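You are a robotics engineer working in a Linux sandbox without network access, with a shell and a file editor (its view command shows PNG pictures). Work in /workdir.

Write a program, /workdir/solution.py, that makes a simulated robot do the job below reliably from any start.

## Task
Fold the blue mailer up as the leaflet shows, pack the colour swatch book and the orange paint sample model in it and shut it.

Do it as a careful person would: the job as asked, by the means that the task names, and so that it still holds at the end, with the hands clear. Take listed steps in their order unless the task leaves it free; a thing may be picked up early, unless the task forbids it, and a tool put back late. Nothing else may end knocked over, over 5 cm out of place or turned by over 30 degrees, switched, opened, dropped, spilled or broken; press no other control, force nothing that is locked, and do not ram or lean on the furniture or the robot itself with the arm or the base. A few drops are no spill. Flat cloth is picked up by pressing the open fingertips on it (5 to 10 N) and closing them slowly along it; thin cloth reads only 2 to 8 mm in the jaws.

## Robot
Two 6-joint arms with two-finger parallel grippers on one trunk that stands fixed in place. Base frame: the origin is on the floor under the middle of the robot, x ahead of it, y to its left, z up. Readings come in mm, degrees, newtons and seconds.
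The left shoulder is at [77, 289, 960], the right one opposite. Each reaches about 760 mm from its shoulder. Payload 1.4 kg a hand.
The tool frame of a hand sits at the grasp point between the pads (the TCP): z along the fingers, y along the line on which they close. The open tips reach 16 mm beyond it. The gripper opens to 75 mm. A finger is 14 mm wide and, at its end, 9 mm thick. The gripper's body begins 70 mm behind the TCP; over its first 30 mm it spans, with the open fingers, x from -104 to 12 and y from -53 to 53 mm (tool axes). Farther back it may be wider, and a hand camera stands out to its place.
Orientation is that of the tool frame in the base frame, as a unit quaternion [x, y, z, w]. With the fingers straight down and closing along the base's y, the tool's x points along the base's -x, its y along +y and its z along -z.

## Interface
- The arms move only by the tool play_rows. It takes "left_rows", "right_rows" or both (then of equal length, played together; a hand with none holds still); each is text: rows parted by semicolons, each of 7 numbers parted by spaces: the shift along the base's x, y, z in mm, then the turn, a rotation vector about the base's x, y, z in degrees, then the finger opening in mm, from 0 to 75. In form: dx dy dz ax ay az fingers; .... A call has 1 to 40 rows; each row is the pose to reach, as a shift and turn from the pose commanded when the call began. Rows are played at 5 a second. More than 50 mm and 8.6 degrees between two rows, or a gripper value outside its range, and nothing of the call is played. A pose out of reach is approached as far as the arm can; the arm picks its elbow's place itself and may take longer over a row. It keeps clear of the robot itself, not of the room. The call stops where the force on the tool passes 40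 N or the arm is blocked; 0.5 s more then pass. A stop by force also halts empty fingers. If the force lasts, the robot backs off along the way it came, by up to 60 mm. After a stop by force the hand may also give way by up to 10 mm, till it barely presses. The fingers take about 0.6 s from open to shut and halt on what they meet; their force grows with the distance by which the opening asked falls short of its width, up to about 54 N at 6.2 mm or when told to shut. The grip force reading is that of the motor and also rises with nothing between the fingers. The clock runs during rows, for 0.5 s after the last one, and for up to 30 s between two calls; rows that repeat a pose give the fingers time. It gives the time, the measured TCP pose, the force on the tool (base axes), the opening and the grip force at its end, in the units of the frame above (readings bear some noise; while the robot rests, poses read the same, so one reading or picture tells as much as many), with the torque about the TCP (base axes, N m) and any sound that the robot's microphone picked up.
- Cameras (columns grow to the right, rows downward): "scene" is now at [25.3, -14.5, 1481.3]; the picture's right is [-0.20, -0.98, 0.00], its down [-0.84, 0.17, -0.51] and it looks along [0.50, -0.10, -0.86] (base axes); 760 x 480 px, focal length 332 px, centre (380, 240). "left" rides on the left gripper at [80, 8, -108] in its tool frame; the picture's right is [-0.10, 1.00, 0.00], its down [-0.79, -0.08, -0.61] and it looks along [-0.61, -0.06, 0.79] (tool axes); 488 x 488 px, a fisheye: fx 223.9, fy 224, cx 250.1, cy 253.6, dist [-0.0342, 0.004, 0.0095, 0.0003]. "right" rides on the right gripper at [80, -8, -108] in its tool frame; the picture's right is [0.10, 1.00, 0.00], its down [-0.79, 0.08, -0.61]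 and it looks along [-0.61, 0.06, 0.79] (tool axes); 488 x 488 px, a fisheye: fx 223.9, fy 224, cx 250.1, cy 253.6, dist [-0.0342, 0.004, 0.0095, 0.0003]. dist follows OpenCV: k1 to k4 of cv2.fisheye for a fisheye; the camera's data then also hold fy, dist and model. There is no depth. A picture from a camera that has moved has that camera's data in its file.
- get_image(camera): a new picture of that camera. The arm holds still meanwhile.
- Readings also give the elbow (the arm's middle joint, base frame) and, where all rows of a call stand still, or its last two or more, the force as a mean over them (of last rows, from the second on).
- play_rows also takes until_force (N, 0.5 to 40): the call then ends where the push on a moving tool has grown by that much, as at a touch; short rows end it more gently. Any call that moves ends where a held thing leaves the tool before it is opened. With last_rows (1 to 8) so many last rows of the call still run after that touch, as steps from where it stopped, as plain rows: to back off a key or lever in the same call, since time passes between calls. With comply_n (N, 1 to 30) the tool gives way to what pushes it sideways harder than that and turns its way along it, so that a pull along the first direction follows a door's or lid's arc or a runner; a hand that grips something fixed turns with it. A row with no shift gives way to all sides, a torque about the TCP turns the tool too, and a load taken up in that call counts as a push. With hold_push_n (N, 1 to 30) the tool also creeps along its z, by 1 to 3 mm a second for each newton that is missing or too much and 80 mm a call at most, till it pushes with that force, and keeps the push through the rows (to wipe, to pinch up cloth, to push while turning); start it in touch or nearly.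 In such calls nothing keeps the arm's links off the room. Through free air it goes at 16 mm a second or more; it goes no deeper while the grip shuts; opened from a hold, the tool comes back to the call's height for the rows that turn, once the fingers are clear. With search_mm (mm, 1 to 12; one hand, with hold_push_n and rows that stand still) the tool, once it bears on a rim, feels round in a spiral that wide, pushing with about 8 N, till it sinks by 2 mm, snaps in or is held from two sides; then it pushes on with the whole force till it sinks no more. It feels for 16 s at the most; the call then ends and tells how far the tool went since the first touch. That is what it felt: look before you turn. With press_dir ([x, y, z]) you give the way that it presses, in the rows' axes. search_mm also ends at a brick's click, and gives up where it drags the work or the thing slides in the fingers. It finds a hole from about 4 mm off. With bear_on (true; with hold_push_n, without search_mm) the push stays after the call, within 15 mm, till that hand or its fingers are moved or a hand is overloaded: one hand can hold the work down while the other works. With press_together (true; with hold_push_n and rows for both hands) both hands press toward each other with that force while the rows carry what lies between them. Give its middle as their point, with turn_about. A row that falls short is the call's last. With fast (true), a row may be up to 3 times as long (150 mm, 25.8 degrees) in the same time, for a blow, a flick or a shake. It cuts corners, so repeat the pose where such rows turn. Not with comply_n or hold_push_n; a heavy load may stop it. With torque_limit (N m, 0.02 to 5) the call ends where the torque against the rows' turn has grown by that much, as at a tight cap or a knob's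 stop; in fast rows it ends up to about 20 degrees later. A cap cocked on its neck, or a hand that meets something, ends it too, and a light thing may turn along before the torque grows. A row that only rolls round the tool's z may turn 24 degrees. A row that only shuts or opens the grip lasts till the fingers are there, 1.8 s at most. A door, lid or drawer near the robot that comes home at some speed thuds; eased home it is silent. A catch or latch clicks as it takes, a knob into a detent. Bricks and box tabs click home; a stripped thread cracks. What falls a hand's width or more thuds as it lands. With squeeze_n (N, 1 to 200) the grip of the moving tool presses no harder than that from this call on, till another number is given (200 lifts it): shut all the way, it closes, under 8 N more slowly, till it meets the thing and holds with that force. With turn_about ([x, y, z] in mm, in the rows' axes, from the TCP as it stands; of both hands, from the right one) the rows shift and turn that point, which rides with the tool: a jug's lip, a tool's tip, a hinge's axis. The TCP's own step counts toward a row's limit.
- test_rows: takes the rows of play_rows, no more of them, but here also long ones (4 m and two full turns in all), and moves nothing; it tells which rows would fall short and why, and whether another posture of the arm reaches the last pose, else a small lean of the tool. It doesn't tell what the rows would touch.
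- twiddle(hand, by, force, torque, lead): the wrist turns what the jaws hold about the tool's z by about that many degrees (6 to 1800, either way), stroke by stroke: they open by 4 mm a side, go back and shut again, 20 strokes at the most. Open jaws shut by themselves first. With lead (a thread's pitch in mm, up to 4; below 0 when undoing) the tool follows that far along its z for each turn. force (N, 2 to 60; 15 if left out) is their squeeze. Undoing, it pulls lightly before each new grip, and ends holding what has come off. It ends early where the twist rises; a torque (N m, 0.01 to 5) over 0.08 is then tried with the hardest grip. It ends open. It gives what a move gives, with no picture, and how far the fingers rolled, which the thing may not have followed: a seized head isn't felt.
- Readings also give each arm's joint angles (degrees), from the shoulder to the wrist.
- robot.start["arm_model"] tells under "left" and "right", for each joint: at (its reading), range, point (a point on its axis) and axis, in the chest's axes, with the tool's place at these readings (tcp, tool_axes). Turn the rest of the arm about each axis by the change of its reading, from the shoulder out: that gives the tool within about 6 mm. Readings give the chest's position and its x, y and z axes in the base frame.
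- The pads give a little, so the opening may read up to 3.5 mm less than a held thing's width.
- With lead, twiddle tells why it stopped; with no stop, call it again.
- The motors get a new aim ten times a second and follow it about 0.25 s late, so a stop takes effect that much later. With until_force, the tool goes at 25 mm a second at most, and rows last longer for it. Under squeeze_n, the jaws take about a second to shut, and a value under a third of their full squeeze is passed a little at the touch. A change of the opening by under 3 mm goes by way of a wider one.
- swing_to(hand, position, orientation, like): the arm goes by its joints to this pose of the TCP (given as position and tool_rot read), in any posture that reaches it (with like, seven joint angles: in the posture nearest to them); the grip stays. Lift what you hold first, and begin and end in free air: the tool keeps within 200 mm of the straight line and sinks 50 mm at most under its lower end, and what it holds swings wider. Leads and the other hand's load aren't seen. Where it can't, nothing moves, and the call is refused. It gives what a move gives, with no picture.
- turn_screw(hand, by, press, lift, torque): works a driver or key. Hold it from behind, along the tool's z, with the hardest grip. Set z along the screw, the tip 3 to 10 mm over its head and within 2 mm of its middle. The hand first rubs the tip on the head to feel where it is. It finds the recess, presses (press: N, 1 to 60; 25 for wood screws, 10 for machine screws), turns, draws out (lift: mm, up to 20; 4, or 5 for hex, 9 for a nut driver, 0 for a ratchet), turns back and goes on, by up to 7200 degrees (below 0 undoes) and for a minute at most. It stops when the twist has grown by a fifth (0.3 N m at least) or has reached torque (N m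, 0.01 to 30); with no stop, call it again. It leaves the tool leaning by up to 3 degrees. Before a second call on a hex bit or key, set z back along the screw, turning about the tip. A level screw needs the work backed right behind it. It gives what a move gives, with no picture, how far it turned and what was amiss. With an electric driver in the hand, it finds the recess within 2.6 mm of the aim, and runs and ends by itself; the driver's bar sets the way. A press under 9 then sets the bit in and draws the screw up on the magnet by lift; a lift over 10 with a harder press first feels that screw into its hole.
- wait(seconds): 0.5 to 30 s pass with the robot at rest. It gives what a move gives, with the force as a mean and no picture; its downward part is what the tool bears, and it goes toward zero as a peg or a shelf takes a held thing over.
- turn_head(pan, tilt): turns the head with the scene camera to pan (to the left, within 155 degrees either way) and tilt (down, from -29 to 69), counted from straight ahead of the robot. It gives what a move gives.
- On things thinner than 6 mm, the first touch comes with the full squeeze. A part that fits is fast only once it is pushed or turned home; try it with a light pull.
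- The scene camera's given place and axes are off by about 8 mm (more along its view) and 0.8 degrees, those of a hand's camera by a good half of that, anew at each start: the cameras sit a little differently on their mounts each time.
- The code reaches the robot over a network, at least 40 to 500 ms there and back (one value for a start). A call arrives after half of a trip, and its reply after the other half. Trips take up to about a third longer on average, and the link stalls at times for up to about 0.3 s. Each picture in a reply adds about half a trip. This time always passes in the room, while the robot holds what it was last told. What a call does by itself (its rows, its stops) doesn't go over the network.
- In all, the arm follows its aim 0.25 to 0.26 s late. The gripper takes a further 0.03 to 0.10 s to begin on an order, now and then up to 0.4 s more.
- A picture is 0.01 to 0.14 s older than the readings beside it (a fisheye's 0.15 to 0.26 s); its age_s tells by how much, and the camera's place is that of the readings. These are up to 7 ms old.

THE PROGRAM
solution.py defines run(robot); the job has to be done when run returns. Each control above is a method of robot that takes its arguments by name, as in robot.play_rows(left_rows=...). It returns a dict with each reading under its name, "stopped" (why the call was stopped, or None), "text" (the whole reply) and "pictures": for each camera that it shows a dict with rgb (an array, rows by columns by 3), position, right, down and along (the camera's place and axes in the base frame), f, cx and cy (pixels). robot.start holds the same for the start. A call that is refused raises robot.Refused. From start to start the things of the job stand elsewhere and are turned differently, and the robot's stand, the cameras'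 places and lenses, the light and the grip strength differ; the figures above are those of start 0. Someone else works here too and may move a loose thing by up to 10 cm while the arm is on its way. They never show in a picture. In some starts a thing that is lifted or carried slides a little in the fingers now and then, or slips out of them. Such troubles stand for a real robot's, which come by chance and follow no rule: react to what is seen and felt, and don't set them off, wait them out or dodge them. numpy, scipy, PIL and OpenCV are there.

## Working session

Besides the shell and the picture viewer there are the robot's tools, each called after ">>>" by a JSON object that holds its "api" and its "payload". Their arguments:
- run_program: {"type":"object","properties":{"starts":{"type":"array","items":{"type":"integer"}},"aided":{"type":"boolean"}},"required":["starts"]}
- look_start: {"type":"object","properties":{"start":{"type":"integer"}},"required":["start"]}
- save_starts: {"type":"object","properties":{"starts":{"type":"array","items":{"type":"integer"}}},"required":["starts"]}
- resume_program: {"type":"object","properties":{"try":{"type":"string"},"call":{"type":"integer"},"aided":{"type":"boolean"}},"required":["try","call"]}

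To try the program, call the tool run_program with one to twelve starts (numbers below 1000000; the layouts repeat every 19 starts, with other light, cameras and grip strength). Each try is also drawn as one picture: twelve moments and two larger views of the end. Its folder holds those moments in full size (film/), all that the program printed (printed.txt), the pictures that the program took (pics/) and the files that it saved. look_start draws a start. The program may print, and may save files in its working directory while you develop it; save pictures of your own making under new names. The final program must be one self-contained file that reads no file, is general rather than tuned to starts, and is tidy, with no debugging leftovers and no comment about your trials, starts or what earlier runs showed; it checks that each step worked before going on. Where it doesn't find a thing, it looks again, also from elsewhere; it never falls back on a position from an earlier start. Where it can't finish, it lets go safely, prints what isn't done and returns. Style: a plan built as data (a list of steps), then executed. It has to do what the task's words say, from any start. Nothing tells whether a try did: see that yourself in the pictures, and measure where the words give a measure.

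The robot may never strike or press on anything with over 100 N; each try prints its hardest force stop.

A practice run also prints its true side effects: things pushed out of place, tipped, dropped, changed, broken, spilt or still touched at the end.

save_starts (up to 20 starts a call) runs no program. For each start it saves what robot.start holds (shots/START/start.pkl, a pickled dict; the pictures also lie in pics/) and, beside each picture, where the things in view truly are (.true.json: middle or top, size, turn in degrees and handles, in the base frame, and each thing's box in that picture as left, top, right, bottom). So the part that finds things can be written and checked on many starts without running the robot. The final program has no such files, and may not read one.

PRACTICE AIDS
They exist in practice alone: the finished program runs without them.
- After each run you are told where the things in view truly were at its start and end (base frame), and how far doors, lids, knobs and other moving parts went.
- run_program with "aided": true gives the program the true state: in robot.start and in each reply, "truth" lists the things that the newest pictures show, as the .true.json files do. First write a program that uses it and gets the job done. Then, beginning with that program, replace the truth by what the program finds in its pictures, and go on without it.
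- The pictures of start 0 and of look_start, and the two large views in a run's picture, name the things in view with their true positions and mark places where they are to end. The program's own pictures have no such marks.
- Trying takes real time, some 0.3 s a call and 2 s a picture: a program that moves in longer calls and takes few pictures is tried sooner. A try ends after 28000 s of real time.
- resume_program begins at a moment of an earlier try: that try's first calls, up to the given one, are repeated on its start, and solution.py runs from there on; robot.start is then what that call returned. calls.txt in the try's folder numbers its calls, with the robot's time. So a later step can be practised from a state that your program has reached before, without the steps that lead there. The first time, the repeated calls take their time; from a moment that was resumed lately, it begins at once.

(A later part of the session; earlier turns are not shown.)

```bash
cd /workdir; sed -n 1,260p job.py
```

```text
from ways import *

# ---------------------------------------------------------------- the job

ITEMS = {'book': vec(115, 36, 16), 'model': vec(100, 42, 19)}


class Job(Rig):
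    def __init__(self, robot):
        super().__init__(robot)
        self.hinge = self.radius = self.angle = self.rise = None
        self.done = set()

    def look(self, camera):
        self.track()
        share = self.belief.fit(self.view(camera))
        self.anchor()
        return share

    def note(self, tag, hand=None):
        pass

    def expect(self, name, angle, spread):
        self.belief.assume(Belief.CREASE[name], angle, spread)

    def crease(self, name):
        return self.belief.angles[name]

    def back_off(self):
        """Lets go and takes both hands away."""
        holder, self.holder = self.holder, None
        hands = sorted(HANDS, key=lambda hand: hand == holder)
        for hand in hands:
            here = self.read(hand)
            if here.tip[2] < TABLE + 170 or hand == holder:
                here = here._replace(gap=30 if hand == holder else min(75, here.gap + 14 * (here.gap > 1)))
                with suppress(Trouble):
                    self.play(hand, [here] * 3, squeeze_n=200)
                with suppress(Trouble):
                    self.play(hand, [here._replace(tip=here.tip + 15 * Z - 70 * here.axes[:, 2])])
        for hand in hands * 2:
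            with suppress(Trouble):
                self.park(hand)
        self.belief.doubt(Belief.PLACE, vec(10, 10, 5))

    # ------------------------------------------------------------ choosing where to work

    def grips(self):
        """The pinches by which the mailer can be carried as it is now."""
        front, back, lid = (self.crease(name) for name in ('front', 'back', 'lid'))
        grips = [Grip(self.holder, self.hinge, self.angle, self.radius)] if self.holder else []
        for hand in HANDS:
            if lid < 15:
                grips += [Grip(hand, hinge, max(front, SCOOP), WALL_GRIP) for hinge in wall_need(hand, 0).options]
            if back > 38:
                grips += [Grip(hand, hinge, lid, LID_GRIP) for hinge in lid_hinges(hand, back, self.crease(hand + ' wing') < 20)]
        return grips

    def room(self, needs):
        return min((need.rooms(self.belief.place[None]).max() for need in needs), default=99)

    def prospect(self, need):
        """How well a need can be met here or at a place nearby."""
        moves = lattice([(-90, 90), (-180, 180), (-60, 60)], 30)
        places = self.belief.place + moves
        return (np.minimum(need.rooms(places).max(0), 14) - abs(moves) @ vec(.02, .02, .05) - .4 * self.crowding(places)).max()

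    def settle(self, hold, *needs, any_grip=False):
        """Brings the mailer to where these needs are met, and has it held as asked or not at all."""
        for _ in range(5):
            self.track()
            grips, held = self.grips(), 0 if self.holder else None
            fit = bool(hold) and self.holder == hold.hand and (
                any_grip or self.hinge in hold.options and self.radius < GRIP[self.hinge.name] + 1)
            if fit and self.room([hold._replace(options=[self.hinge]), *needs]) > 10:
                return
            route, room = plan_move(self.belief.place, grips, held, hold, needs, self.crowding, not fit)
            self.note('station %s %.0f %s' % (route[-1][1], room, [k for k, _ in itertools.groupby(n for n, _ in route)]))
            if room < -4:
                raise Trouble('there is no place at which the hands reach the work')
            carried = [place for _, place in itertools.takewhile(lambda stop: stop[0] == held, route)]
            if len(carried) > 1:
                self.park(OTHER[self.holder])
                self.carry(carried)
            route = route[len(carried):]
            if route and self.holder:
                self.let_go()
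                route = route[1:]
            if not route:
                return
            grip = grips[route[0][0]]
            self.park(OTHER[grip.hand])
            self.pinch(grip.hand, grip.hinge, grip.radius, SCOOP if grip.hinge.name == 'front' else -90)
        raise Trouble('the mailer does not come to its place')

    # ------------------------------------------------------------ holding the mailer by a panel

    def lift_edge(self, hand, hinge, touch):
        """Breaks the crease of a flat panel, so that its edge stays a little off the table."""
        def beside_edge(out, lean, press=0):
            return hinge.way(hinge.width + out, hinge.corner - CARD / 2, 90 + lean, 75, press, pad=-1)

        def lifting(lean, gap=None, press=20):
            way = straddle(hinge, 15, lean, gap or hinge.width + 10, press)
            return way._replace(at=way.tip, pad=0, gap=gap or hinge.width - 5)

        start = straddle(hinge, 7, -2, 75)
        self.travel(hand, start.but(55 * Z))
        self.look(hand)
        self.go(hand, start.but(22 * Z))
        self.ease(hand, start.but(12 * Z))
        for _ in range(3 * touch):
            misses = self.touch_down(hand, start)
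            self.note('touch %s' % np.round(misses, 1), hand)
            self.go(hand, start.but(9 * Z), steady=True)
            if np.abs(misses).max() < 4:
                break
        self.ease(hand, beside_edge(8, -6).but(7 * Z), beside_edge(8, -6).but(3 * Z))
        self.go(hand, beside_edge(8, -6, 7), beside_edge(8, -6, 7), beside_edge(-7, -6, 7), beside_edge(-4, -4.5, 12),
                *[beside_edge(-3, -4.5, 20)] * 2, steady=True, shift=5)
        self.note('abut', hand)
        ways = [lifting(lean) for lean in (-4.6, -4.3, -4, *steps(-4, 48, 5))]
        ways = ways[:8] + [way for way in ways[8:] if reach_room(hand, self.belief.place[None], [way])[0] > 2]
        with suppress(Trouble):
            self.go(hand, *ways, *ways[-1:] * 6, steady=True, squeeze_n=VARIANT['squeeze'])
        self.note('lift %.1f' % self.reading[hand + '_finger_force'], hand)
        lean = np.arcsin(self.where(hand).axes[:, 2] @ hinge.out) / RAD
        with suppress(Trouble):
            self.go(hand, lifting(lean, 75, 8), lifting(.6 * lean, 75, 4), lifting(.3 * lean, 75, 0), turn=5, squeeze_n=200)
        self.go(hand, lifting(0, 75, 0).but(45 * Z))
        self.expect(hinge.name, 20, 10)
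        self.belief.doubt(Belief.PLACE, vec(6, 6, 3))

    def scoop(self, hand, hinge):
        """Pinches a panel whose edge is a little off the table."""
        self.travel(hand, hinge.way(hinge.width + 14, 30, SCOOP, 40, pad=-1))
        self.look(hand)
        rest = min(self.crease(hinge.name), SCOOP)
        over = np.clip((hinge.width * sin(rest) - 6 - hinge.corner) / sin(SCOOP) + hinge.corner, 6, 24)

        def lower_finger(angle, gap=None):
            gap = over * np.tan((SCOOP - angle) * RAD) + CARD if gap is None else gap
            return hinge.way(hinge.width * cos(angle) - over * cos(SCOOP), hinge.width * sin(angle) - over * sin(SCOOP) - 1,
                             SCOOP, gap, pad=-1)

        start = lower_finger(rest, 40)
        self.go(hand, start.but(26 * hinge.out + 12 * Z))
        self.ease(hand, start.but(24 * hinge.out + 4 * Z), start.but(14 * hinge.out + Z), start)
        self.note('scoop %.0f' % over, hand)
        self.go(hand, lower_finger(rest, lower_finger(rest).gap + 8), *map(lower_finger, np.linspace(rest, SCOOP, 5)),
                *[lower_finger(SCOOP, 0)] * 3, steady=True, shift=15)
        self.grasped(hand, hinge, SCOOP, hinge.width - over)

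    def pinch(self, hand, hinge, radius, least=-90):
        """Pinches a panel that stands up."""
        depth = hinge.depth(radius)
        self.travel(hand, hinge.at(self.belief.angles).grip(max(self.crease(hinge.name), least), radius, 44).but(back=depth + 26))
        self.look(hand)
        hinge, angle = hinge.at(self.belief.angles), max(self.crease(hinge.name), least)
        self.go(hand, hinge.grip(angle, radius, 40).but(back=depth + 10), hinge.grip(angle, radius, 30),
                *[hinge.grip(angle, radius)] * 3)
        self.grasped(hand, hinge, angle, radius)

    def take(self, hand, hinge):
        """Pinches a panel next to the table, flat or raised."""
        for attempt in range(4):
            if self.crease(hinge.name) > 42:
                return self.pinch(hand, hinge, hinge.width - 36, SCOOP)
            if self.crease(hinge.name) > (23, 23, 17, 11)[attempt]:
                return self.scoop(hand, hinge)
            self.lift_edge(hand, hinge, self.crease(hinge.name) < 4)
            self.look(hand)
        raise Trouble(f'the {hinge.name} panel stays flat')

    def grasped(self, hand, hinge, angle, radius):
        self.note('pinch', hand)
        if self.opening(hand) < .8:
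            raise Trouble(f'the {hand} hand missed the {hinge.name} panel')
        self.holder, self.hinge, self.radius, self.angle, self.rise = hand, hinge, radius, angle, 0
        self.held_way = hinge.grip(angle, radius)
        self.anchor()
        self.held_error *= (*hinge.line[:2], 0)  # the pinch draws the card into line with the fingers

    def swing_lid(self, back, lid=0, press=0, rise=0):
        """Turns the back wall, and the lid on it, by the pinch on the lid."""
        course = steps(vec(self.hinge.angles['back'], self.angle, self.rise), vec(back, lid, rise), 6, 6, 20)
        way = by_lid(self.hinge, back, lid)
        self.go(self.holder, *[by_lid(self.hinge, b, a, min(press, 4)).but(up * Z) for b, a, up in course],
                *[way.but(rise * Z, press=press)] * 2)
        self.hinge, self.angle, self.rise, self.held_way = self.hinge.at({'back': back}), lid, rise, way
        self.expect('back', back, 4)
        self.expect('lid', lid, 4)

    def bend(self, angle, press=0, rise=0):
        """Turns the held panel about its crease."""
        way = self.hinge.grip(angle, self.radius)
        course = steps(vec(self.angle, self.rise), vec(angle, rise), 6, 20)
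        self.go(self.holder, *[self.hinge.grip(a, self.radius, 0, min(press, 4)).but(up * Z) for a, up in course],
                *[way.but(rise * Z, press=press)] * 2)
        self.angle, self.rise, self.held_way = angle, rise, way
        self.expect(self.hinge.name, angle, 3)

    def carry(self, places):
        places = vec(*places[:1] * 2, *places, *places[-1:] * 2)
        places[:, 2] = np.unwrap(places[:, 2], period=360)
        places = (places[:-2] + places[1:-1] + places[2:]) / 3 - places[0] + self.held_place()
        poses = [place_frame(place, self.belief.mean[Belief.HEIGHT]) for place in places]
        self.play(self.holder, [self.aim(self.holder, self.held_way.but(4 * Z), pose) for pose in poses] +
                  [self.aim(self.holder, self.held_way, poses[-1])] * 2)
        self.track()
        self.belief.doubt(Belief.PLACE, vec(4, 4, 2))

    def let_go(self, angle=None):
        hand, hinge, radius, angle = self.holder, self.hinge, self.radius, angle or self.angle
        self.bend(angle)
        self.track()
        self.holder = None
        self.go(hand, *[hinge.grip(angle, radius, gap) for gap in (8, 22, 30, 30)],
                hinge.grip(angle, radius, 30).but(back=hinge.depth(radius) + 24))
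        self.expect(hinge.name, angle, 8)
        self.belief.doubt(Belief.PLACE, vec(3, 3, 1.5))
        return hand

    # ------------------------------------------------------------ the folds

    def fold_front(self):
        hand = max(HANDS, key=lambda h: front_need(h).rooms(self.belief.place[None]).max())
        self.take(hand, front_need(hand).best(self.belief.place))
        self.bend(80)
        self.settle(wall_need(hand, 70, 110, FRONT_FOLD + 3), any_grip=True)
        self.bend(FRONT_FOLD, 5)
        self.wait(8)
        self.note('over', hand)
        self.bend(80)

    def fold_back(self, hand=LEFT):
        """Raises the back wall with one hand, while the other one keeps the base down."""
        def pose(angle):
            return under_flap(toward, angle).on(side)

        side, needs = OTHER[hand], back_needs(hand)
        self.settle(*needs)
        hinge, toward = (need.best(self.belief.place) for need in needs[1:3])
        outward = -SIGN[side] * X
        self.travel(side, pose(0).but(65 * outward + 35 * Z))
        self.look(side)
        self.bend(45, rise=100)
        self.go(side, pose(0).but(50 * outward + 12 * Z), pose(0).but(8 * Z))
        self.ease(side, pose(0))
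        self.let_go(WALL_LOW)
        self.travel(hand, presser(hinge).but(65 * Z))
        self.go(hand, presser(hinge).but(20 * Z))
        self.go(hand, presser(hinge, 4), presser(hinge, HOLD), presser(hinge, HOLD), shift=12)
        self.note('press', hand)
        with suppress(Trouble):
            for angle in steps(10, BACK_RAISE, 12):
                self.ease(side, pose(angle))
        self.wait(5)
        self.note('back held', side)
        self.go(side, *map(pose, steps(angle - 8, 35, 10)), pose(35).but(70 * outward))
```

```bash
cd /workdir; sed -n 260,500p job.py; cat solution.py
```

```text
        self.go(side, *map(pose, steps(angle - 8, 35, 10)), pose(35).but(70 * outward))
        self.go(hand, presser(hinge, 3), presser(hinge).but(65 * Z))
        self.expect('back', 50, 8)
        self.belief.doubt(Belief.PLACE, vec(5, 5, 3))
        self.look(side)

    def set_back(self, hand=RIGHT):
        """Bends the back wall far over, so that it stays up."""
        self.settle(lid_need(hand, (60, 0), (80, 0)))
        self.swing_lid(80)
        self.settle(lid_need(hand, (80, 0), (115, 0), (BACK_FOLD, -5)))
        self.swing_lid(BACK_FOLD, -5, 4)
        self.wait(9)
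        self.note('back over', hand)
        self.swing_lid(80)

    def hold_side(self, side):
        self.settle(*side_needs(side, self.crease(OTHER[side] + ' outer') > 80 and VARIANT['second'] == 'lid'))

    def lean_out(self, side, angle, press=0, rise=0):
        """Leans the front wall out, unless the other side already holds it upright."""
        if self.hinge.name == 'lid':
            self.swing_lid(88, 0, .6 * press, rise)
        else:
            self.bend(88 if self.crease(OTHER[side] + ' outer') > 80 else angle, press, rise)

    def fold_ear(self, side, end):
        def pose(angle, out=0, up=0):
            return behind_ear(end, self.crease(end), angle).but(vec(-out, 0, up)).on(side)

        if end == 'back':
            self.settle(*back_ear_needs(side))
            self.swing_lid(87, LID_BACK, 6)
        else:
            self.hold_side(side)
            self.lean_out(side, 88, LID_HOLD)
        self.travel(side, pose(-15, 45, 20))
        self.look(side)
        start = max(self.crease(f'{side} {end} ear') - 25, -15)
        self.go(side, pose(start, 25), pose(start))
        self.ease(side, *map(pose, steps(start + 5, EAR_FOLD, 16)))
        self.wait(7)
        self.note('ear held', side)
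        self.ease(side, pose(EAR_FOLD - 25), pose(EAR_FOLD - 55), keep=.5)
        self.go(side, *map(pose, steps(EAR_FOLD - 55, 45, 15)), pose(45, 25, 10), pose(45, 50, 30))
        self.expect(f'{side} {end} ear', 80, 10)
        if end == 'back':
            self.swing_lid(86 if self.crease(OTHER[side] + ' outer') > 80 else 74, 5)
        self.look(side)

    def raise_side(self, side):
        def beside(x, z):
            return at_side(x, z, 48, forward=0).on(side)

        self.hold_side(side)
        self.travel(side, beside(-240, 35))
        self.look(side)
        self.lean_out(side, 70, rise=65)
        self.go(side, beside(-235, 18), beside(-188, 18))
        self.lean_out(side, 76, press=LID_HOLD)
        self.ease(side, *[under_side(a).on(side) for a in steps(15, 65, 11)])
        self.lean_out(side, 90, HOLD)
        self.ease(side, *[under_side(a).on(side) for a in steps(65, 92, 13)])
        self.wait(3)
        self.note('side up', side)
        self.go(side, *[under_side(a).on(side) for a in steps(90, 28, 12)], under_side(28).but(-30 * X).on(side))
        for name, angle, spread in (('outer', 48, 8), ('top', 3, 4), ('inner', 2, 3)):
            self.expect(f'{side} {name}', angle, spread)
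        self.look(side)

    def roll_side(self, side):
        def stroke(z, gap=0, press=0):
            return at_side(-85, z, 0, gap).but(press=press).on(side)

        if self.crease(OTHER[side] + ' outer') > 80 and VARIANT['second'] == 'front':
            self.settle(side_needs(side)[0], roll_needs(side)[1])
            self.bend(89, LID_HOLD)
        else:
            self.settle(*roll_needs(side))
            self.swing_lid(UPRIGHT, -3, 5)
        start = min(self.crease(side + ' outer') - 20, 40)
        self.travel(side, under_side(start).but(-30 * X).on(side))
        self.look(side)
        self.note('upright', side)
        self.go(side, under_side(start).on(side))
        self.ease(side, *[under_side(a).on(side) for a in steps(start + 5, 90, 13)])
        self.ease(side, *[rolling(a).on(side) for a in steps(0, 90, 16)])
        for name, angle, spread in (('outer', 88, 4), ('top', 85, 8), ('inner', 12, 6)):
            self.expect(f'{side} {name}', angle, spread)
        self.look(side)
        self.note('roll 90', side)
        self.ease(side, *[rolling(a).on(side) for a in steps(90, 160, 13)])
        self.note('roll 160', side)
        self.heard = ''
        self.go(side, rolling(169).but(press=5).on(side), rolling(178).but(press=8).on(side), *[stroke(21, 0, 10)] * 3, steady=True, shift=8)
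        self.note('closed', side)
        for squeeze in (8, 12, 18):
            if 'click' not in self.heard:
                self.go(side, stroke(19, 15), stroke(19, 15), stroke(32, 15), stroke(32, 15))
                self.go(side, *[stroke(32)] * 4, stroke(28, 0, 10), *[stroke(24, 0, 20)] * 2, squeeze_n=squeeze, shift=10)
                self.note('stroke', side)
                self.go(side, *[stroke(24, 0, 20)] * 3, squeeze_n=200)
        self.go(side, stroke(19), stroke(19, 30), stroke(19, 30), stroke(19, 30), stroke(90, 30))
        for name, angle in (('outer', 90), ('top', 87), ('inner', 93)):
            self.expect(f'{side} {name}', angle, 3)
        self.look(side)

    def pack(self, name):
        def pick(up, gap):
            return self.local(item_grip(taking, middle + (up + 5 - size[2] / 2) * Z, yaw, gap))

        def put(shift, gap=0):
            return item_grip(setting, rest + shift, 0, gap)

        size, (middle, yaw) = ITEMS[name], self.find_item(name)
        rest = vec(0, -4, CARD / 2 + 5 + (ITEMS['book'][2] if name == 'model' else 0))
        need = max((pack_need(hand, middle, yaw, rest) for hand in HANDS), key=self.prospect)
        self.settle(None, need)
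        hand, (taking, setting) = need.hand, need.best(self.belief.place)
        self.park(OTHER[hand])
        self.travel(hand, pick(70, size[1] + 28))
        middle, seen = self.find_item(name, hand)
        yaw += wrap(2 * (seen - yaw)) / 2
        self.go(hand, pick(32, size[1] + 28))
        self.ease(hand, pick(24, size[1] + 28), pick(0, size[1] + 28))
        self.go(hand, *[pick(0, 0)] * 6, steady=True, squeeze_n=30)
        self.go(hand, pick(40, 0), pick(90, 0), shift=20)
        self.note('picked', hand)
        if abs(self.opening(hand) - size[1]) > 8:
            raise Trouble(f'the {name} is not in the {hand} hand')
        self.loaded = hand
        self.travel(hand, put(vec(0, -35, 85)))
        self.look(hand)
        self.go(hand, put(vec(0, -8, 78)))
        self.ease(hand, put(vec(0, -3, 70)), put(30 * Z), put(2 * Z))
        self.note('SET', hand)
        self.go(hand, *[put(up * Z, size[1] + 9) for up in (2, 2, 2, 70)], put(vec(0, -35, 95), size[1] + 9), steady=True, squeeze_n=200)
        self.loaded = None
        self.park(hand)

    def fold_wing(self, side):
        def pose(angle, out=0):
            return behind_wing(self.belief.angles, angle).but(-out * X).on(side)

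        self.settle(*wing_needs(side, self.belief.angles, 62 * (side == LEFT)))
        self.swing_lid(88, 0, 6)
        self.travel(side, pose(-20, 45))
        self.look(side)
        start = max(self.crease(f'{side} wing') - 30, -20)
        self.go(side, pose(start, 25), pose(start))
        self.ease(side, *map(pose, steps(start + 5, WING_FOLD, 16)))
        self.wait(7)
        self.note('wing held', side)
        self.ease(side, pose(WING_FOLD - 25), pose(WING_FOLD - 55), keep=.5)
        self.go(side, *map(pose, steps(WING_FOLD - 55, 55, 15)), pose(55, 60))
        self.expect(f'{side} wing', 92, 10)
        self.look(side)

    def fold_flap(self, hand=RIGHT):
        other = OTHER[hand]
        self.settle(lid_need(hand, (88, 0), (88, 62), flat=False))
        self.park(other)
        self.swing_lid(88, 62, 5)
        self.wait(4)
        self.note('lid 62', hand)
        self.swing_lid(88, 38)
        self.settle(None, *tuck_needs(hand))
        self.park(hand)
        back, lid = self.crease('back'), self.crease('lid')
        self.travel(other, on_lid(back, lid - 10).but(back=45).on(other))
        self.look(other)
        back, lid = self.crease('back'), self.crease('lid')
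        self.note('lid rest', other)
        self.go(other, on_lid(back, lid - 10).on(other))
        self.ease(other, *[on_lid(back, a).on(other) for a in steps(lid, 88, 10)])
        self.go(other, *[on_lid(back, 88).but(press=10).on(other)] * 2)
        self.expect('lid', 88, 4)
        self.note('lid down', other)
        self.travel(hand, on_flap(back, 88, -10, across=30).but(back=40).on(hand))
        self.look(hand)
        self.ease(hand, *[on_flap(back, np.interp(a, [40, 78], [88, 81]), a, across=30).on(hand) for a in steps(-15, 78, 13)])
        self.wait(5)
        self.note('flap held', hand)
        self.go(hand, on_flap(back, 84, 55, across=30).on(hand), on_flap(back, 88, 25, across=30).but(-75 * X, 25).on(hand))
        self.go(other, *[on_lid(back, a).on(other) for a in steps(88, 40, 12)], on_lid(back, 40).but(back=50).on(other))
        self.expect('lid', 53, 10)
        self.expect('flap', 46, 10)
        self.belief.doubt(Belief.PLACE, vec(5, 5, 3))
        self.look(other)

    def tuck(self, hand=RIGHT, most=116):
        other = OTHER[hand]
        option = tuck_needs(hand)[0].best(self.belief.place)
        self.travel(other, backstop(option).but(12 * Y, 80).on(other))
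        self.look(other)
        self.go(other, backstop(option).but(12 * Y + 12 * Z).on(other))
        self.ease(other, backstop(option).but(5 * Y + 5 * Z).on(other), backstop(option).but(3 * Z).on(other))
        self.go(other, *[backstop(option, 12).on(other)] * 3, steady=True)
        self.note('backstop', other)
        back, lid, flap = (self.crease(name) for name in ('back', 'lid', 'flap'))
        self.travel(hand, on_flap(back, lid, flap - 15).but(back=30).on(hand))
        self.look(hand)
        back, lid, flap = (self.crease(name) for name in ('back', 'lid', 'flap'))
        self.go(hand, on_flap(back, lid, flap - 8, 44).on(hand))
        radius = 44
        for angles in np.array_split(steps(flap - 5, most, 9), 4):
            course = [(np.interp(a, [flap, 88], [lid, VARIANT['pass']]), a) for a in angles]
            self.ease(hand, *[on_flap(90, *pair, radius).on(hand) for pair in course])
            self.expect('lid', course[-1][0], 6)
            self.expect('flap', course[-1][1], 8)
            self.look(hand)
            radius = np.clip(out_of(panel_frames(self.belief.angles)['flap'], self.where(hand).at)[1] - 212, 20, 44)
            self.note('tuck %.0f %.0f r%.0f' % (*course[-1], radius), hand)
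        for a in (55, 59, 63):
            self.ease(hand, on_flap(90, a, 114, radius).on(hand))
            self.note('down %.0f' % a, hand)
        self.go(hand, on_flap(90, 63, 100, radius - 6).on(hand), on_flap(90, 63, 80, 10).but(25 * Z).on(hand))
        self.note('in', hand)
        self.go(other, backstop(option, 2).on(other), backstop(option).but(10 * Y, 100).on(other))
        self.park(other)
        self.expect('lid', 62, 10)
        self.expect('flap', 105, 12)
        self.look('scene')

    def shut(self, hand=RIGHT):
        back, lid = self.crease('back'), self.crease('lid')
        self.travel(hand, on_lid(back, lid - 5, 80, 0).but(back=30).on(hand))
        self.look(hand)
        self.ease(hand, *[on_lid(90, a, 80, 0).on(hand) for a in steps(lid - 5, 90, 7)])
        self.go(hand, *[on_lid(90, 91, 80, 0).but(press=8).on(hand)] * 2)
        self.note('shut', hand)
        self.wait(15)
        self.go(hand, on_lid(90, 90, 80, 0).on(hand), on_lid(90, 60, 80, 0).but(back=40).on(hand))
        self.park(hand)
        self.expect('lid', 85, 8)
        self.expect('flap', 88, 10)
        self.look('scene')
import sys; sys.path.insert(0,'/workdir')
from dev import *
def survey(j):
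    j.park(LEFT); j.look('scene'); j.travel(RIGHT,Way(vec(400,0,860),leaning(221,15,131),75),np.eye(4)); j.look(RIGHT); j.park(RIGHT)
PLAN=[('front',Job.fold_front,(),{'front':(60,120)}),('back',Job.fold_back,(),{'back':(38,100)}),('set back',Job.set_back,(),{'back':(70,115)})]
for s in (LEFT,RIGHT):
    PLAN+=[(f'{s} {e} ear',Job.fold_ear,(s,e),{f'{s} {e} ear':(72 if s==LEFT else 76,100)}) for e in ('back','front')]+[(s+' raise',Job.raise_side,(s,),{s+' outer':(27,100)}),(s+' side',Job.roll_side,(s,),{s+' outer':(80,100),s+' inner':(75,105)})]
PLAN+=[('book',Job.pack,('book',),{}),('model',Job.pack,('model',),{})]+[(s+' wing',Job.fold_wing,(s,),{s+' wing':(75,115)}) for s in (RIGHT,LEFT)]
PLAN+=[('flap',Job.fold_flap,(),{}),('tuck',Job.tuck,(),{'flap':(88,130)}),('shut',Job.shut,(),{})]
LAST='shut'
def whole(j):
    n=start_number(); VARIANT.update({'second':'front' if n in (61,19,25,31,22,26) else 'lid','pass':46 if n%2 else 52,'squeeze':9 if n%2 else 12})
    plan=PLAN; names=[p[0] for p in plan]
    if j.resumed: j.look('scene'); j.note('RESUMED')
    else: survey(j)
    for name,f,args,want in plan[names.index(j.resumed or 'front'):names.index(LAST)+1]:
        j.mark(name)
        for k in range(2):
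            try: f(j,*args)
            except Trouble as e:
                if j.dry: raise
                print('TROUBLE',name,str(e)[:60],[f'{t.name}:{t.lineno}' for t in traceback.extract_tb(e.__traceback__)[1:3]]); j.view('scene'); j.back_off(); j.look('scene'); j.note('AFTER')
                if not want: continue
            if j.dry: break
            j.look('scene'); a=j.true_state()[1]; j.note(name.upper() if name in('left side','shut') else '== '+name)
            if all(lo<=a[n]<=hi for n,(lo,hi) in want.items()): break
        else:
            if 'wing' not in name and 'ear' not in name: raise Trouble('gave up '+name)
    j.mark((names+['end'])[names.index(LAST)+1])
    if j.holder: j.park(j.let_go())
    j.wait(10); j.view('scene') if not j.dry else 0; j.note('END')
def run(robot): main(robot,Job,whole)
```

```bash
cd /workdir; cat dev.py dry.py; cat lg; grep -n "def lift_edge" -A32 old/035/job.py
```

```text
"""development hooks: truth, logging, dry runs"""
import glob, copy, os, re, sys, pickle, contextlib, traceback, json
from job import *
np.set_printoptions(precision=1, suppress=True, linewidth=200)
TRUE = {'front': 'front wall', 'back': 'back wall', 'lid': 'lid', 'flap': 'tuck flap'}
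SHORT = {'front': 'F', 'back': 'B', 'lid': 'lid', 'flap': 'fl'}
for s in HANDS:
    for a, b, c in (('front ear', 'front ear', 'fe'), ('back ear', 'back ear', 'be'), ('outer', 'outer wall', 'o'), ('top', 'wall top', 't'), ('inner', 'inner wall', 'i'), ('wing', 'lid wing', 'w')):
        TRUE[f'{s} {a}'] = f'{s} {b}'; SHORT[f'{s} {a}'] = s[0] + c
LAY={0:((473,72,-33),(483,-290),(714,-79),238),1:((414,288,150),(344,-154),(650,-18),212),2:((333,200,-67),(428,-204),(657,-66),209),3:((411,312,-73),(467,-37),(689,52),234),4:((452,178,-66),(565,-257),(734,-140),292),5:((428,197,-106),(488,-260),(702,-92),234),6:((481,114,-77),(439,-228),(740,8),330),7:((377,293,-120),(530,-124),(724,-44),228),8:((421,258,-178),(321,-143),(689,-2),202),9:((462,254,-53),(515,-42),(730,40),234),10:((439,159,-115),(492,-192),(702,-120),244),11:((512,85,43),(438,-191),(756,-76),273),12:((490,245,-73),(508,-141),(766,65),340),13:((310,294,-123),(444,-134),(666,17),190),14:((427,276,-70),(468,-93),(724,100),292),15:((366,271,-47),(305,0),(586,8),177),16:((379,108,-80),(571,-200),(695,-162),292),17:((429,126,138),(391,-288),(650,-120),190),18:((461,132,-63),(504,-222),(740,-56),324)}
def ints(v): return ' '.join('%.0f' % x for x in v)
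class Hooks:
    oracle = True
    def __init__(s, robot):
        s.dry = getattr(robot, 'dry', False) is True; s.truth = {}; s.log = []; s.n = 0; s.looks = []
        s.heed(robot.start); s.marks = {}; s.resumed = None
        if not s.dry and robot.start['t'] > 5:
            best = []
            for f in sorted(glob.glob(f'/workdir/runs/*_start{start_number()}/marks2.pkl')):
                best += [(abs(m['reading']['t'] - robot.start['t']) + sum(abs(np.array(m['reading'][h + '_position']) - robot.start[h + '_position']).sum() for h in HANDS), f, m) for m in pickle.load(open(f, 'rb')).values()]
            e, f, m = min(best, key=lambda b: b[0]); print('resumed', f, m['step'], m['n'], 'off', round(e, 1))
            s.__dict__.update({k: v for k, v in m.items() if k != 'truth'}); s.robot, s.reading, s.resumed = robot, robot.start, m['step']
            s.truth = {**m['truth'], **s.truth}; return
        super().__init__(robot)
        if s.oracle and s.truth: s.tell()
    def command(s, hand, way, pose=None): return super().command(hand, way._replace(press=0) if s.dry else way, pose)
    def heed(s, r):
        for t in r.get('truth') or []: s.truth[t['name'].replace('blue mailer ', '')] = t
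    def call(s, control, **k):
        r = super().call(control, **k); s.n += 1; s.heed(r)
        s.log.append((control, k, {a: b for a, b in r.items() if a != 'pictures'}))
        for l in r.get('text', '').split('\n'):
            if re.search('click|sound|heard|thud|crack|microph', l): print(s.n, 'SOUND', l[:100])
        if r.get('stopped') and 'left the tool' not in r['stopped']: print(s.n, 'STOP', r['stopped'][:75])
        return r
    def true_state(s):
        m = s.truth['blue mailer']; return vec(*m['centre'][:2], m['yaw']), {k: s.truth[v]['now'] for k, v in TRUE.items() if v in s.truth}
    def tell(s):
        p, a = s.true_state(); b = s.belief; b.assume(Belief.PLACE, p, vec(.4, .4, .35)); b.assume(Belief.HEIGHT, 741.25, .1)
        for k, v in a.items(): b.assume(Belief.CREASE[k], v, .6)
    def look(s, camera):
        s.track()
        if s.dry: s.n += 1; s.robot.r['t'] += 2; return 1
        v = s.view(camera); b = s.belief
        s.looks.append(dict(n=s.n, cam=camera, pic=s.last_pic, mean=b.mean.copy(), cov=b.cov.copy(), mount=dict(b.mount), nominal=b.nominal, truth=dict(s.truth), reading={k: x for k, x in s.reading.items() if k not in ('pictures', 'truth', 'text')}))
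        s.tell(); old = s.where(camera).at if camera in HANDS else 0; sh = b.fit(v)
        if sh < .6 or camera in HANDS and abs(s.where(camera).at - old).max() > 7: print(s.n, 'look', camera, '%.2f' % sh, (s.where(camera).at - old) if camera in HANDS else '')
        s.anchor(); return sh
    def view(s, camera):
        get = s.robot.get_image
        class R:
            def __getattr__(_, n): return getattr(real, n)
            def get_image(_, **k): r = get(**k); s.last_pic = r['pictures'][camera]; return r
        real = s.robot; s.robot = R()
        try: return super().view(camera)
        finally: s.robot = real
    def crowding(s, P):
        _, tr, lf, ed = LAY[start_number() % 19]; T = panel_frames(s.belief.angles)
        pts = lambda names: np.concatenate([into(T[n], np.c_[PANELS[n].outline, 0 * PANELS[n].outline[:, 0]]) for n in names])
        Rm = Rotation.from_euler('z', P[:, 2:], degrees=True).as_matrix()[:, None, :2, :2]; W = lambda p: (Rm @ p[None, :, :2, None])[..., 0] + P[:, None, :2]
        a = pts(PANELS); low = W(a[a[:, 2] < 30]); b = W(pts(['base'])); a = W(a); up = lambda v: np.maximum(v, 0)
        return up(a[..., 0].max(1) - lf[0] + 10) + up(165 - a[..., 0].min(1)) + up(ed + 5 - b[..., 0].min(1)) + up(112 - abs(low - tr).max(2).min(1))
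    def find_item(s, name, hand=None):
        if hand and not s.dry: s.look(hand)
        t = s.truth[{'book': 'colour swatch book', 'model': 'orange paint sample model'}[name]]; return vec(*t['centre']), t['yaw']
    said = {}
    def note(s, tag, hand=None):
        if s.dry: return print(' ', tag) if tag.startswith('station') and os.environ.get('V') else None
        if tag.startswith('station'): return
        out = f'{s.n} {tag}'
        if hand:
            f = s.belief.pose[:3, :3].T @ s.reading.get(hand + '_mean force', s.reading[hand + '_force'])
            out += f' {hand[0]}[{ints(s.where(hand).at)}] F[{ints(f)}] op{s.opening(hand):.0f}'
        if 'blue mailer' in s.truth:
            p, a = s.true_state(); d = s.belief.pose[:2, :2].T @ (p[:2] - s.belief.place[:2]); m = s.truth['blue mailer']
            out += f' err[{ints(d)} y{wrap(p[2] - s.belief.place[2]):.0f}]' + (f' z{m["centre"][2] - 741:.0f} t{m["tilt"]}' if m['tilt'] or m['centre'][2] > 743 else '')
            ch = {k: v for k, v in a.items() if abs(v - s.said.get(k, 0)) > 2.5 or tag.isupper() and abs(v) > 2.5}; s.said = {**s.said, **ch}
            out += ' | ' + ' '.join(f'{SHORT[k]}={v:.0f}' for k, v in ch.items())
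            if tag in ('END', 'SET', '== book', '== model'):
                for n in ('colour swatch book', 'orange paint sample model'):
                    t = s.truth[n]; out += f' {n[:3]}[{ints(out_of(place_frame(p), vec(*t["centre"])))} y{wrap(t["yaw"] - p[2]):.0f} t{t.get("tilt")}]'
        print(out)
    def mark(s, step):
        if s.dry: return
        s.wait(.5); m = copy.deepcopy({k: v for k, v in s.__dict__.items() if k not in ('robot', 'log', 'looks', 'marks', 'last_pic', 'resumed', 'reading')})
        s.marks[s.n] = dict(m, step=step, reading={k: v for k, v in s.reading.items() if k not in ('pictures', 'truth', 'text')})
    def save(s):
        pickle.dump(s.marks, open('marks2.pkl', 'wb')); print('marks', ' '.join(f'{m["step"]}:{n}' for n, m in s.marks.items()).replace('left ', 'l').replace('right ', 'r'))
        pickle.dump(s.log, open('log.pkl', 'wb')); pickle.dump(s.looks, open('looks.pkl', 'wb'))
def start_number(): return int(os.environ.get('ST') or re.findall(r'start(\d+)', os.getcwd())[-1])
def main(robot, cls, fs):
    j = type('Dev', (Hooks, cls), {})(robot); f = fs[start_number()] if isinstance(fs, dict) else fs
    if j.dry: return f(j)
    with open('log.txt', 'w', buffering=1) as o, contextlib.redirect_stdout(o):
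        try: f(j)
        except BaseException as e:
            print('FAILED', repr(e)[:200], [f'{t.name}:{t.lineno}' for t in traceback.extract_tb(e.__traceback__)[1:]])
            try: j.note('END'); j.view('scene')
            except BaseException: pass
        finally:
            print('t', j.reading['t']); j.save()
            if not os.environ.get('SEE'): robot.turn_head(pan=150, tilt=-25)
"""offline kinematic dry run: python3 dry.py START..."""
import sys,os,pickle,json,traceback
from geo import *
import solution
class Fake:
    dry=True
    class Refused(Exception): pass
    def __init__(s,st):
        S=pickle.load(open(f'shots/{st%19}/start.pkl','rb')); T={}
        for c in ['scene','left','right']:
            for t in json.load(open(f'shots/{st%19}/pics/000_{c}.true.json'))['things']: T[t['name']]=t
        s.start=dict(S,truth=list(T.values())); s.r=dict(S); s.n=0; s.bad={}
    def set(s,h,p,R,g):
        q,m=solve_joints(h,p+16*R[:,2],R); w=[t.name+':%d'%t.lineno for t in traceback.extract_stack() if t.filename.endswith(('job.py','ways.py','solution.py'))][-1]
        if m<3 and m<s.bad.get(w,[9])[0]: s.bad[w]=(round(float(m)),h,np.round(q))
        s.r[h+'_position']=list(p); s.r[h+'_tool_rot']=Rotation.from_matrix(R).as_quat(); s.r[h+'_opening']=max(g,2)
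    def play_rows(s,**k):
        s.n+=1
        for h in HANDS:
            if h+'_rows' in k:
                h0=h
                p,R=np.array(s.r[h+'_position']),Rotation.from_quat(s.r[h+'_tool_rot']).as_matrix(); rows=[np.array(r.split(),float) for r in k[h+'_rows'].split(';')]; last=np.zeros(7)
                for v in rows:
                    assert np.linalg.norm(v[:3]-last[:3])<=50 and np.linalg.norm(rotvec(spin(v[3:6])@spin(last[3:6]).T))<=8.6,(v,last); last=v
                    s.set(h,p+v[:3],spin(v[3:6])@R,v[6])
        if k.get('squeeze_n',200)<16: s.r[h0+'_opening']=69
        s.bad.setdefault('_',None); s.bad['_']={30:h0,200:None}.get(k.get('squeeze_n'),s.bad['_'])
        if s.bad['_']: s.r[s.bad['_']+'_opening']=39
        s.r['t']+=len(rows)*.2+.8; return dict(s.r)
    def wait(s,seconds): s.r['t']+=seconds; return dict(s.r)
    def __getattr__(s,n): return lambda **k:dict(s.r)
for st in sys.argv[1:]:
    os.environ['ST']=st; f=Fake(int(st))
    try: solution.run(f)
    except Exception as e: print('FAILED',repr(e),[f'{t.name}:{t.lineno}' for t in traceback.extract_tb(e.__traceback__)[2:]])
    for k,v in [x for x in f.bad.items() if x[0]!='_'][:8]: print('  ',k,*v)
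    print(st,'dry',f.n,'calls',round(f.r['t']),'s')
#!/bin/bash
# lg RUN [starts] [from-pattern] : logs of a run
R=$1; S=${2:-*}; P=${3:-.}
for s in ${S//,/ }; do for r in /workdir/runs/${R}_start$s; do echo "# $(basename $r)"; cut -c1-170 $r/log.txt | sed 's/  */ /g; s/ err\[-\?[01] -\?[01] y-\?[01]\]//; s/-0\b/0/g' | awk -v p="$P" 'f||$0~p{f=1;print}' ; done; done; date +%H:%M
98:    def lift_edge(self, hand, hinge, touch):
99-        """Breaks the crease of a flat panel, so that its edge stays a little off the table."""
100-        def pose(lean, gap, press=0):
101-            return straddle(hinge, 8, lean, gap, press)
102-
103-        start = pose(-2, 75)
104-        self.travel(hand, start.but(55 * Z))
105-        self.look(hand)
106-        self.go(hand, start.but(22 * Z))
107-        self.ease(hand, start.but(12 * Z))
108-        for _ in range(3 * touch):
109-            misses = self.touch_down(hand, start)
110-            self.note('touch %s' % np.round(misses, 1), hand)
111-            self.go(hand, start.but(9 * Z), steady=True)
112-            if np.abs(misses).max() < 4:
113-                break
114-        self.ease(hand, start.but(6 * Z), start.but(3 * Z))
115-        self.go(hand, start.but(press=2), *[pose(-4.5, 75, 20)] * 2, steady=True, shift=10)
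116-
117-        def squeezing(lean, width):
118-            way = pose(lean, width, 20)
119-            return way._replace(at=way.tip, pad=0, gap=0)
120-
121-        self.go(hand, *[squeezing(-4.5, hinge.width + 8)] * 3, steady=True, squeeze_n=12)
122-        width = self.opening(hand)
123-        self.note('squeezed %.1f' % self.reading[hand + '_finger_force'], hand)
124-        if width > hinge.width - 4:
125-            ways = [squeezing(lean, width) for lean in steps(-3, 40, 5)]
126-            ways = ways[:5] + [way for way in ways[5:] if reach_room(hand, self.belief.place[None], [way])[0] > 2]
127-            with suppress(Trouble):
128-                self.go(hand, *ways, *ways[-1:] * 6, steady=True)
129-            self.note('lift %.1f' % self.reading[hand + '_finger_force'], hand)
130-            lean = np.arcsin(self.where(hand).axes[:, 2] @ hinge.out) / RAD
```

```bash
cd /workdir; ls v pics runs/036_start61 runs/036_start61/film; ls runs/036_start61/pics | tail -20; set -f; ./lg 036 61 'book'; sed -n 130,140p old/035/job.py; cat aud.py o8.py seq.py
```

```text
pics:

runs/036_start61:
calls.txt
film
film.png
log.pkl
log.txt
looks.pkl
marks2.pkl
pics
printed.txt
solution.py

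runs/036_start61/film:
00_0s.png
01_44s.png
02_88s.png
03_152s.png
04_223s.png
05_331s.png
06_446s.png
07_540s.png
08_614s.png
09_721s.png
10_780s.png
11_818s.png

v:
a.png
a.txt
b.txt
f.txt
leaf.png
m.png
m0.png
m1.png
m2.png
m3.png
top.png
500_scene.json
500_scene.png
502_left.json
502_left.png
508_right.json
508_right.png
513_right.json
513_right.png
517_right.json
517_right.png
521_right.json
521_right.png
524_right.json
524_right.png
531_scene.json
531_scene.png
532_scene.json
532_scene.png
533_scene.json
533_scene.png
# 036_start61
318 == book | col[0 -8 10 y0 t0] ora[388 98 12 y-96 t0]
321 look right 0.00 [-3.7 1.6 2.4]
326 picked r[387 95 93] F[1 0 -2] op38 | 
332 SET r[0 -3 30] F[-3 3 2] op38 | F=88 B=83 lid=-3 lfe=89 lbe=89 lo=90 lt=82 li=97 rfe=89 rbe=89 ro=90 rt=88 ri=91 col[0 -8 10 y0 t0] ora[4 -3 28 y1 t1]
335 == model | col[0 -8 10 y0 t0] ora[4 -3 27 y1 t0]
339 pinch l[-37 70 147] F[0 0 1] op2 | 
356 wing held r[41 36 120] F[2 -2 1] op0 err[0 2 y-1] | B=86 lid=3 rw=154
361 == right wing | rw=91
370 pinch r[36 61 151] F[0 -1 1] op2 | lid=0
386 wing held l[-42 36 120] F[-1 0 0] op0 | lw=154
391 == left wing | lw=91
395 lid 62 r[32 -22 107] F[-1 0 5] op2 err[0 3 y1] | B=90 lid=61
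402 lid rest l[-69 36 136] F[0 -1 0] op0 | lid=34
410 lid down l[-35 8 66] F[1 0 8] op0 err[2 -5 y2] | lid=88
412 look right 0.81 [ 7.7 0.4 -6.7]
421 flap held r[29 -74 41] F[4 -7 7] op0 | F=91 fl=52
425 == flap | lid=54 fl=27
432 backstop l[15 114 1] F[0 1 13] op75 | 
439 tuck 51 47 r37 r[1 -71 122] F[0 -1 0] op0 | lid=58
443 tuck 48 73 r20 r[2 -55 114] F[0 -1 1] op0 | lid=61
447 tuck 46 99 r20 r[2 -36 117] F[1 -1 -1] op0 | 
450 tuck 46 116 r20 r[2 -33 113] F[1 -2 1] op0 | 
451 down 55 r[1 -33 106] F[-1 1 0] op0 | lid=65
452 down 59 r[3 -38 97] F[-1 2 1] op0 | lid=71
453 down 63 r[3 -43 89] F[1 2 1] op0 err[1 -2 y1] | lid=76
454 in r[6 -45 124] F[1 1 -1] op0 err[1 -2 y1] | lid=57
458 == tuck | 
464 backstop l[15 115 2] F[0 2 12] op74 | 
471 tuck 51 47 r37 r[1 -71 122] F[-2 1 1] op0 | 
475 tuck 48 73 r20 r[1 -56 112] F[1 -1 1] op0 | lid=62
479 tuck 46 99 r20 r[2 -37 117] F[1 -3 2] op0 | lid=59
482 tuck 46 116 r20 r[3 -34 116] F[0 -1 0] op0 | 
483 down 55 r[2 -33 105] F[0 -1 3] op0 | lid=66
484 down 59 r[1 -38 97] F[-1 1 2] op0 | lid=71
485 down 63 r[2 -43 89] F[-2 2 2] op0 err[2 -2 y0] | lid=76
486 in r[5 -45 122] F[1 0 -2] op0 err[2 -2 y0] | lid=58
490 == tuck | 
FAILED Trouble('gave up tuck') ['whole:28']
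490 END | F=91 B=91 lid=58 fl=27 lfe=89 lbe=89 lo=90 lt=82 li=97 lw=91 rfe=90 rbe=90 ro=90 rt=88 ri=92 rw=91 col[0 -4 10 y-3 t0] ora[4 1 27 y-2 t0]
t 814.2
marks front:6 back:48 set back:78 lback ear:89 lfront ear:112 lraise:141 lside:160 rback ear:193 rfront ear:223 rraise:250 rside:269 book:299 model:319 rwing:336 lwing:36
18:26
            lean = np.arcsin(self.where(hand).axes[:, 2] @ hinge.out) / RAD
            with suppress(Trouble):
                self.go(hand, pose(lean, 75, 8), pose(.6 * lean, 75, 4), pose(.3 * lean, 75), turn=5, squeeze_n=200)
            self.go(hand, pose(0, 75).but(45 * Z))
            self.expect(hinge.name, 20, 8)
        else:
            self.go(hand, squeezing(0, width).but(press=0), squeezing(0, width).but(20 * Z, press=0), start.but(45 * Z), squeeze_n=200)
        self.belief.doubt(Belief.PLACE, vec(6, 6, 3))

    def scoop(self, hand, hinge):
        """Pinches a panel whose edge is a little off the table."""
"""clearance audit of poses in the mailer's frame"""
from dev import *
from scipy.spatial import cKDTree
from functools import lru_cache
@lru_cache(None)
def hull(gap):
    f=finger_points(gap)
    return {'tip':f[f[:,2]>-12],'finger':f[(f[:,2]<=-12)&(f[:,2]>-57)],'root':f[f[:,2]<=-57],'body':lattice([(-104,12),(-53,53),(-86,-116)],8),'motor':lattice([(-80,-8),(-36,36),(-116,-220)],12),'cam':lattice([(30,104),(-22,22),(-116,-150)],8)}
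def A(**k):
    inv={v:n for n,v in SHORT.items()}; return {inv[a]:b for a,b in k.items()}
def clear(way,ang,skip=(),other=None):
    F=frame(way.axes,way.tip); fr=panel_frames(ang); res={}
    H={p:into(F,v) for p,v in hull(round(way.gap)).items()}
    for p,pts in H.items():
        for name,M in fr.items():
            s=SHORT.get(name,name)
            if s not in skip and f'{p}-{s}' not in skip: res[f'{p}-{s}']=polygon_distance(out_of(M,pts),PANELS[name].outline).min()
        if p not in('tip','finger'): res[p+'-table']=pts[:,2].min()
    if other is not None:
        O=into(frame(other.axes,other.tip),np.concatenate(list(hull(round(other.gap)).values())))
        res['hands']=cKDTree(O).query(np.concatenate(list(H.values())))[0].min()
    return res
def show(tag,items,lim=14):
    worst={}
    for lab,r in items:
        for k,v in r.items():
            if v<worst.get(k,(lim+(10 if k=='hands' else 0),))[0]: worst[k]=(v,lab)
    print(tag,' '.join(f'{k}={v:.0f}@{l}' for k,(v,l) in sorted(worst.items(),key=lambda kv:kv[1][0])))
def front_holder(side,angle=88,slant=20,flip=1):
    h=OTHER[side]; return Hinge('front',-55*SIGN[h],-slant*SIGN[h],flip).grip(angle,25)
from aud import *
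BOX=dict(F=89,B=88,lfe=89,lbe=89,lo=90,lt=85,li=95,rfe=89,rbe=89,ro=90,rt=85,ri=95,lw=90,rw=90)
P=lattice([(320,560),(-40,300),(-140,-30)],12)
def rng(r): Q=P[r>10]; return (round(r.max()),len(Q),P[r.argmax()],Q.min(0) if len(Q) else 0,Q.max(0) if len(Q) else 0)
for h in (RIGHT,LEFT):
 for along,slant in ((10,20),(10,32),(20,32),(36,32),(10,42),(20,42),(0,52)):
  for flip in (-SIGN[h],SIGN[h]):
    hg=Hinge('flap',-along*SIGN[h],-slant*SIGN[h],flip,{'back':88,'lid':0})
    for top in (112,):
        r=reach_room(h,P,[hg.grip(a,30) for a in (0,60,top)])
        if r.max()>8:
            print(h,along,slant,flip,top,*rng(r))
            if h==RIGHT: show('     ',[(a,clear(hg.grip(a,30,3),A(**BOX,fl=a),('tip-fl','finger-fl'))) for a in (0,60,90,top)],22)
"""seq.py RUN a b hand names...: per call pose, force, angles"""
from near import *
run,a,b,h=sys.argv[1],int(sys.argv[2]),int(sys.argv[3]),sys.argv[4]; inv={v:k for k,v in SHORT.items()}
L=pickle.load(open(f'runs/{run}/log.pkl','rb'))
for n in range(a,b+1):
    c,k,r=L[n-1]
    if 'left_position' not in r: print(n,c); continue
    pose,ang,hands=state(run,n); q,g=hands[h]; fr={k:pose@v for k,v in panel_frames(ang).items()}; res=[]
    for p,(pts,rad) in parts(h,q,g).items():
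        for name,M in fr.items():
            d=polygon_distance(out_of(M,pts),PANELS[name].outline).min()-rad
            if d<float(os.environ.get('D',4)): res.append(f'{p}-{SHORT.get(name,name)}')
    o=OTHER[h]; from scipy.spatial import cKDTree
    hh=cKDTree(np.concatenate([v[0] for v in parts(o,*hands[o]).values()])).query(np.concatenate([v[0] for v in parts(h,q,g).values()]))[0].min()
    print(n,(list(k) or ' ')[0][0],f'[{ints(out_of(pose,hand_pose(h,q)[0]))}] op{g:.0f} F[{ints(pose[:3,:3].T@r[h+"_force"])}] hh{hh:.0f}',' '.join(f'{x}={ang[inv[x]]:.0f}' for x in sys.argv[5:]),*res,r.get('heard',''))
```

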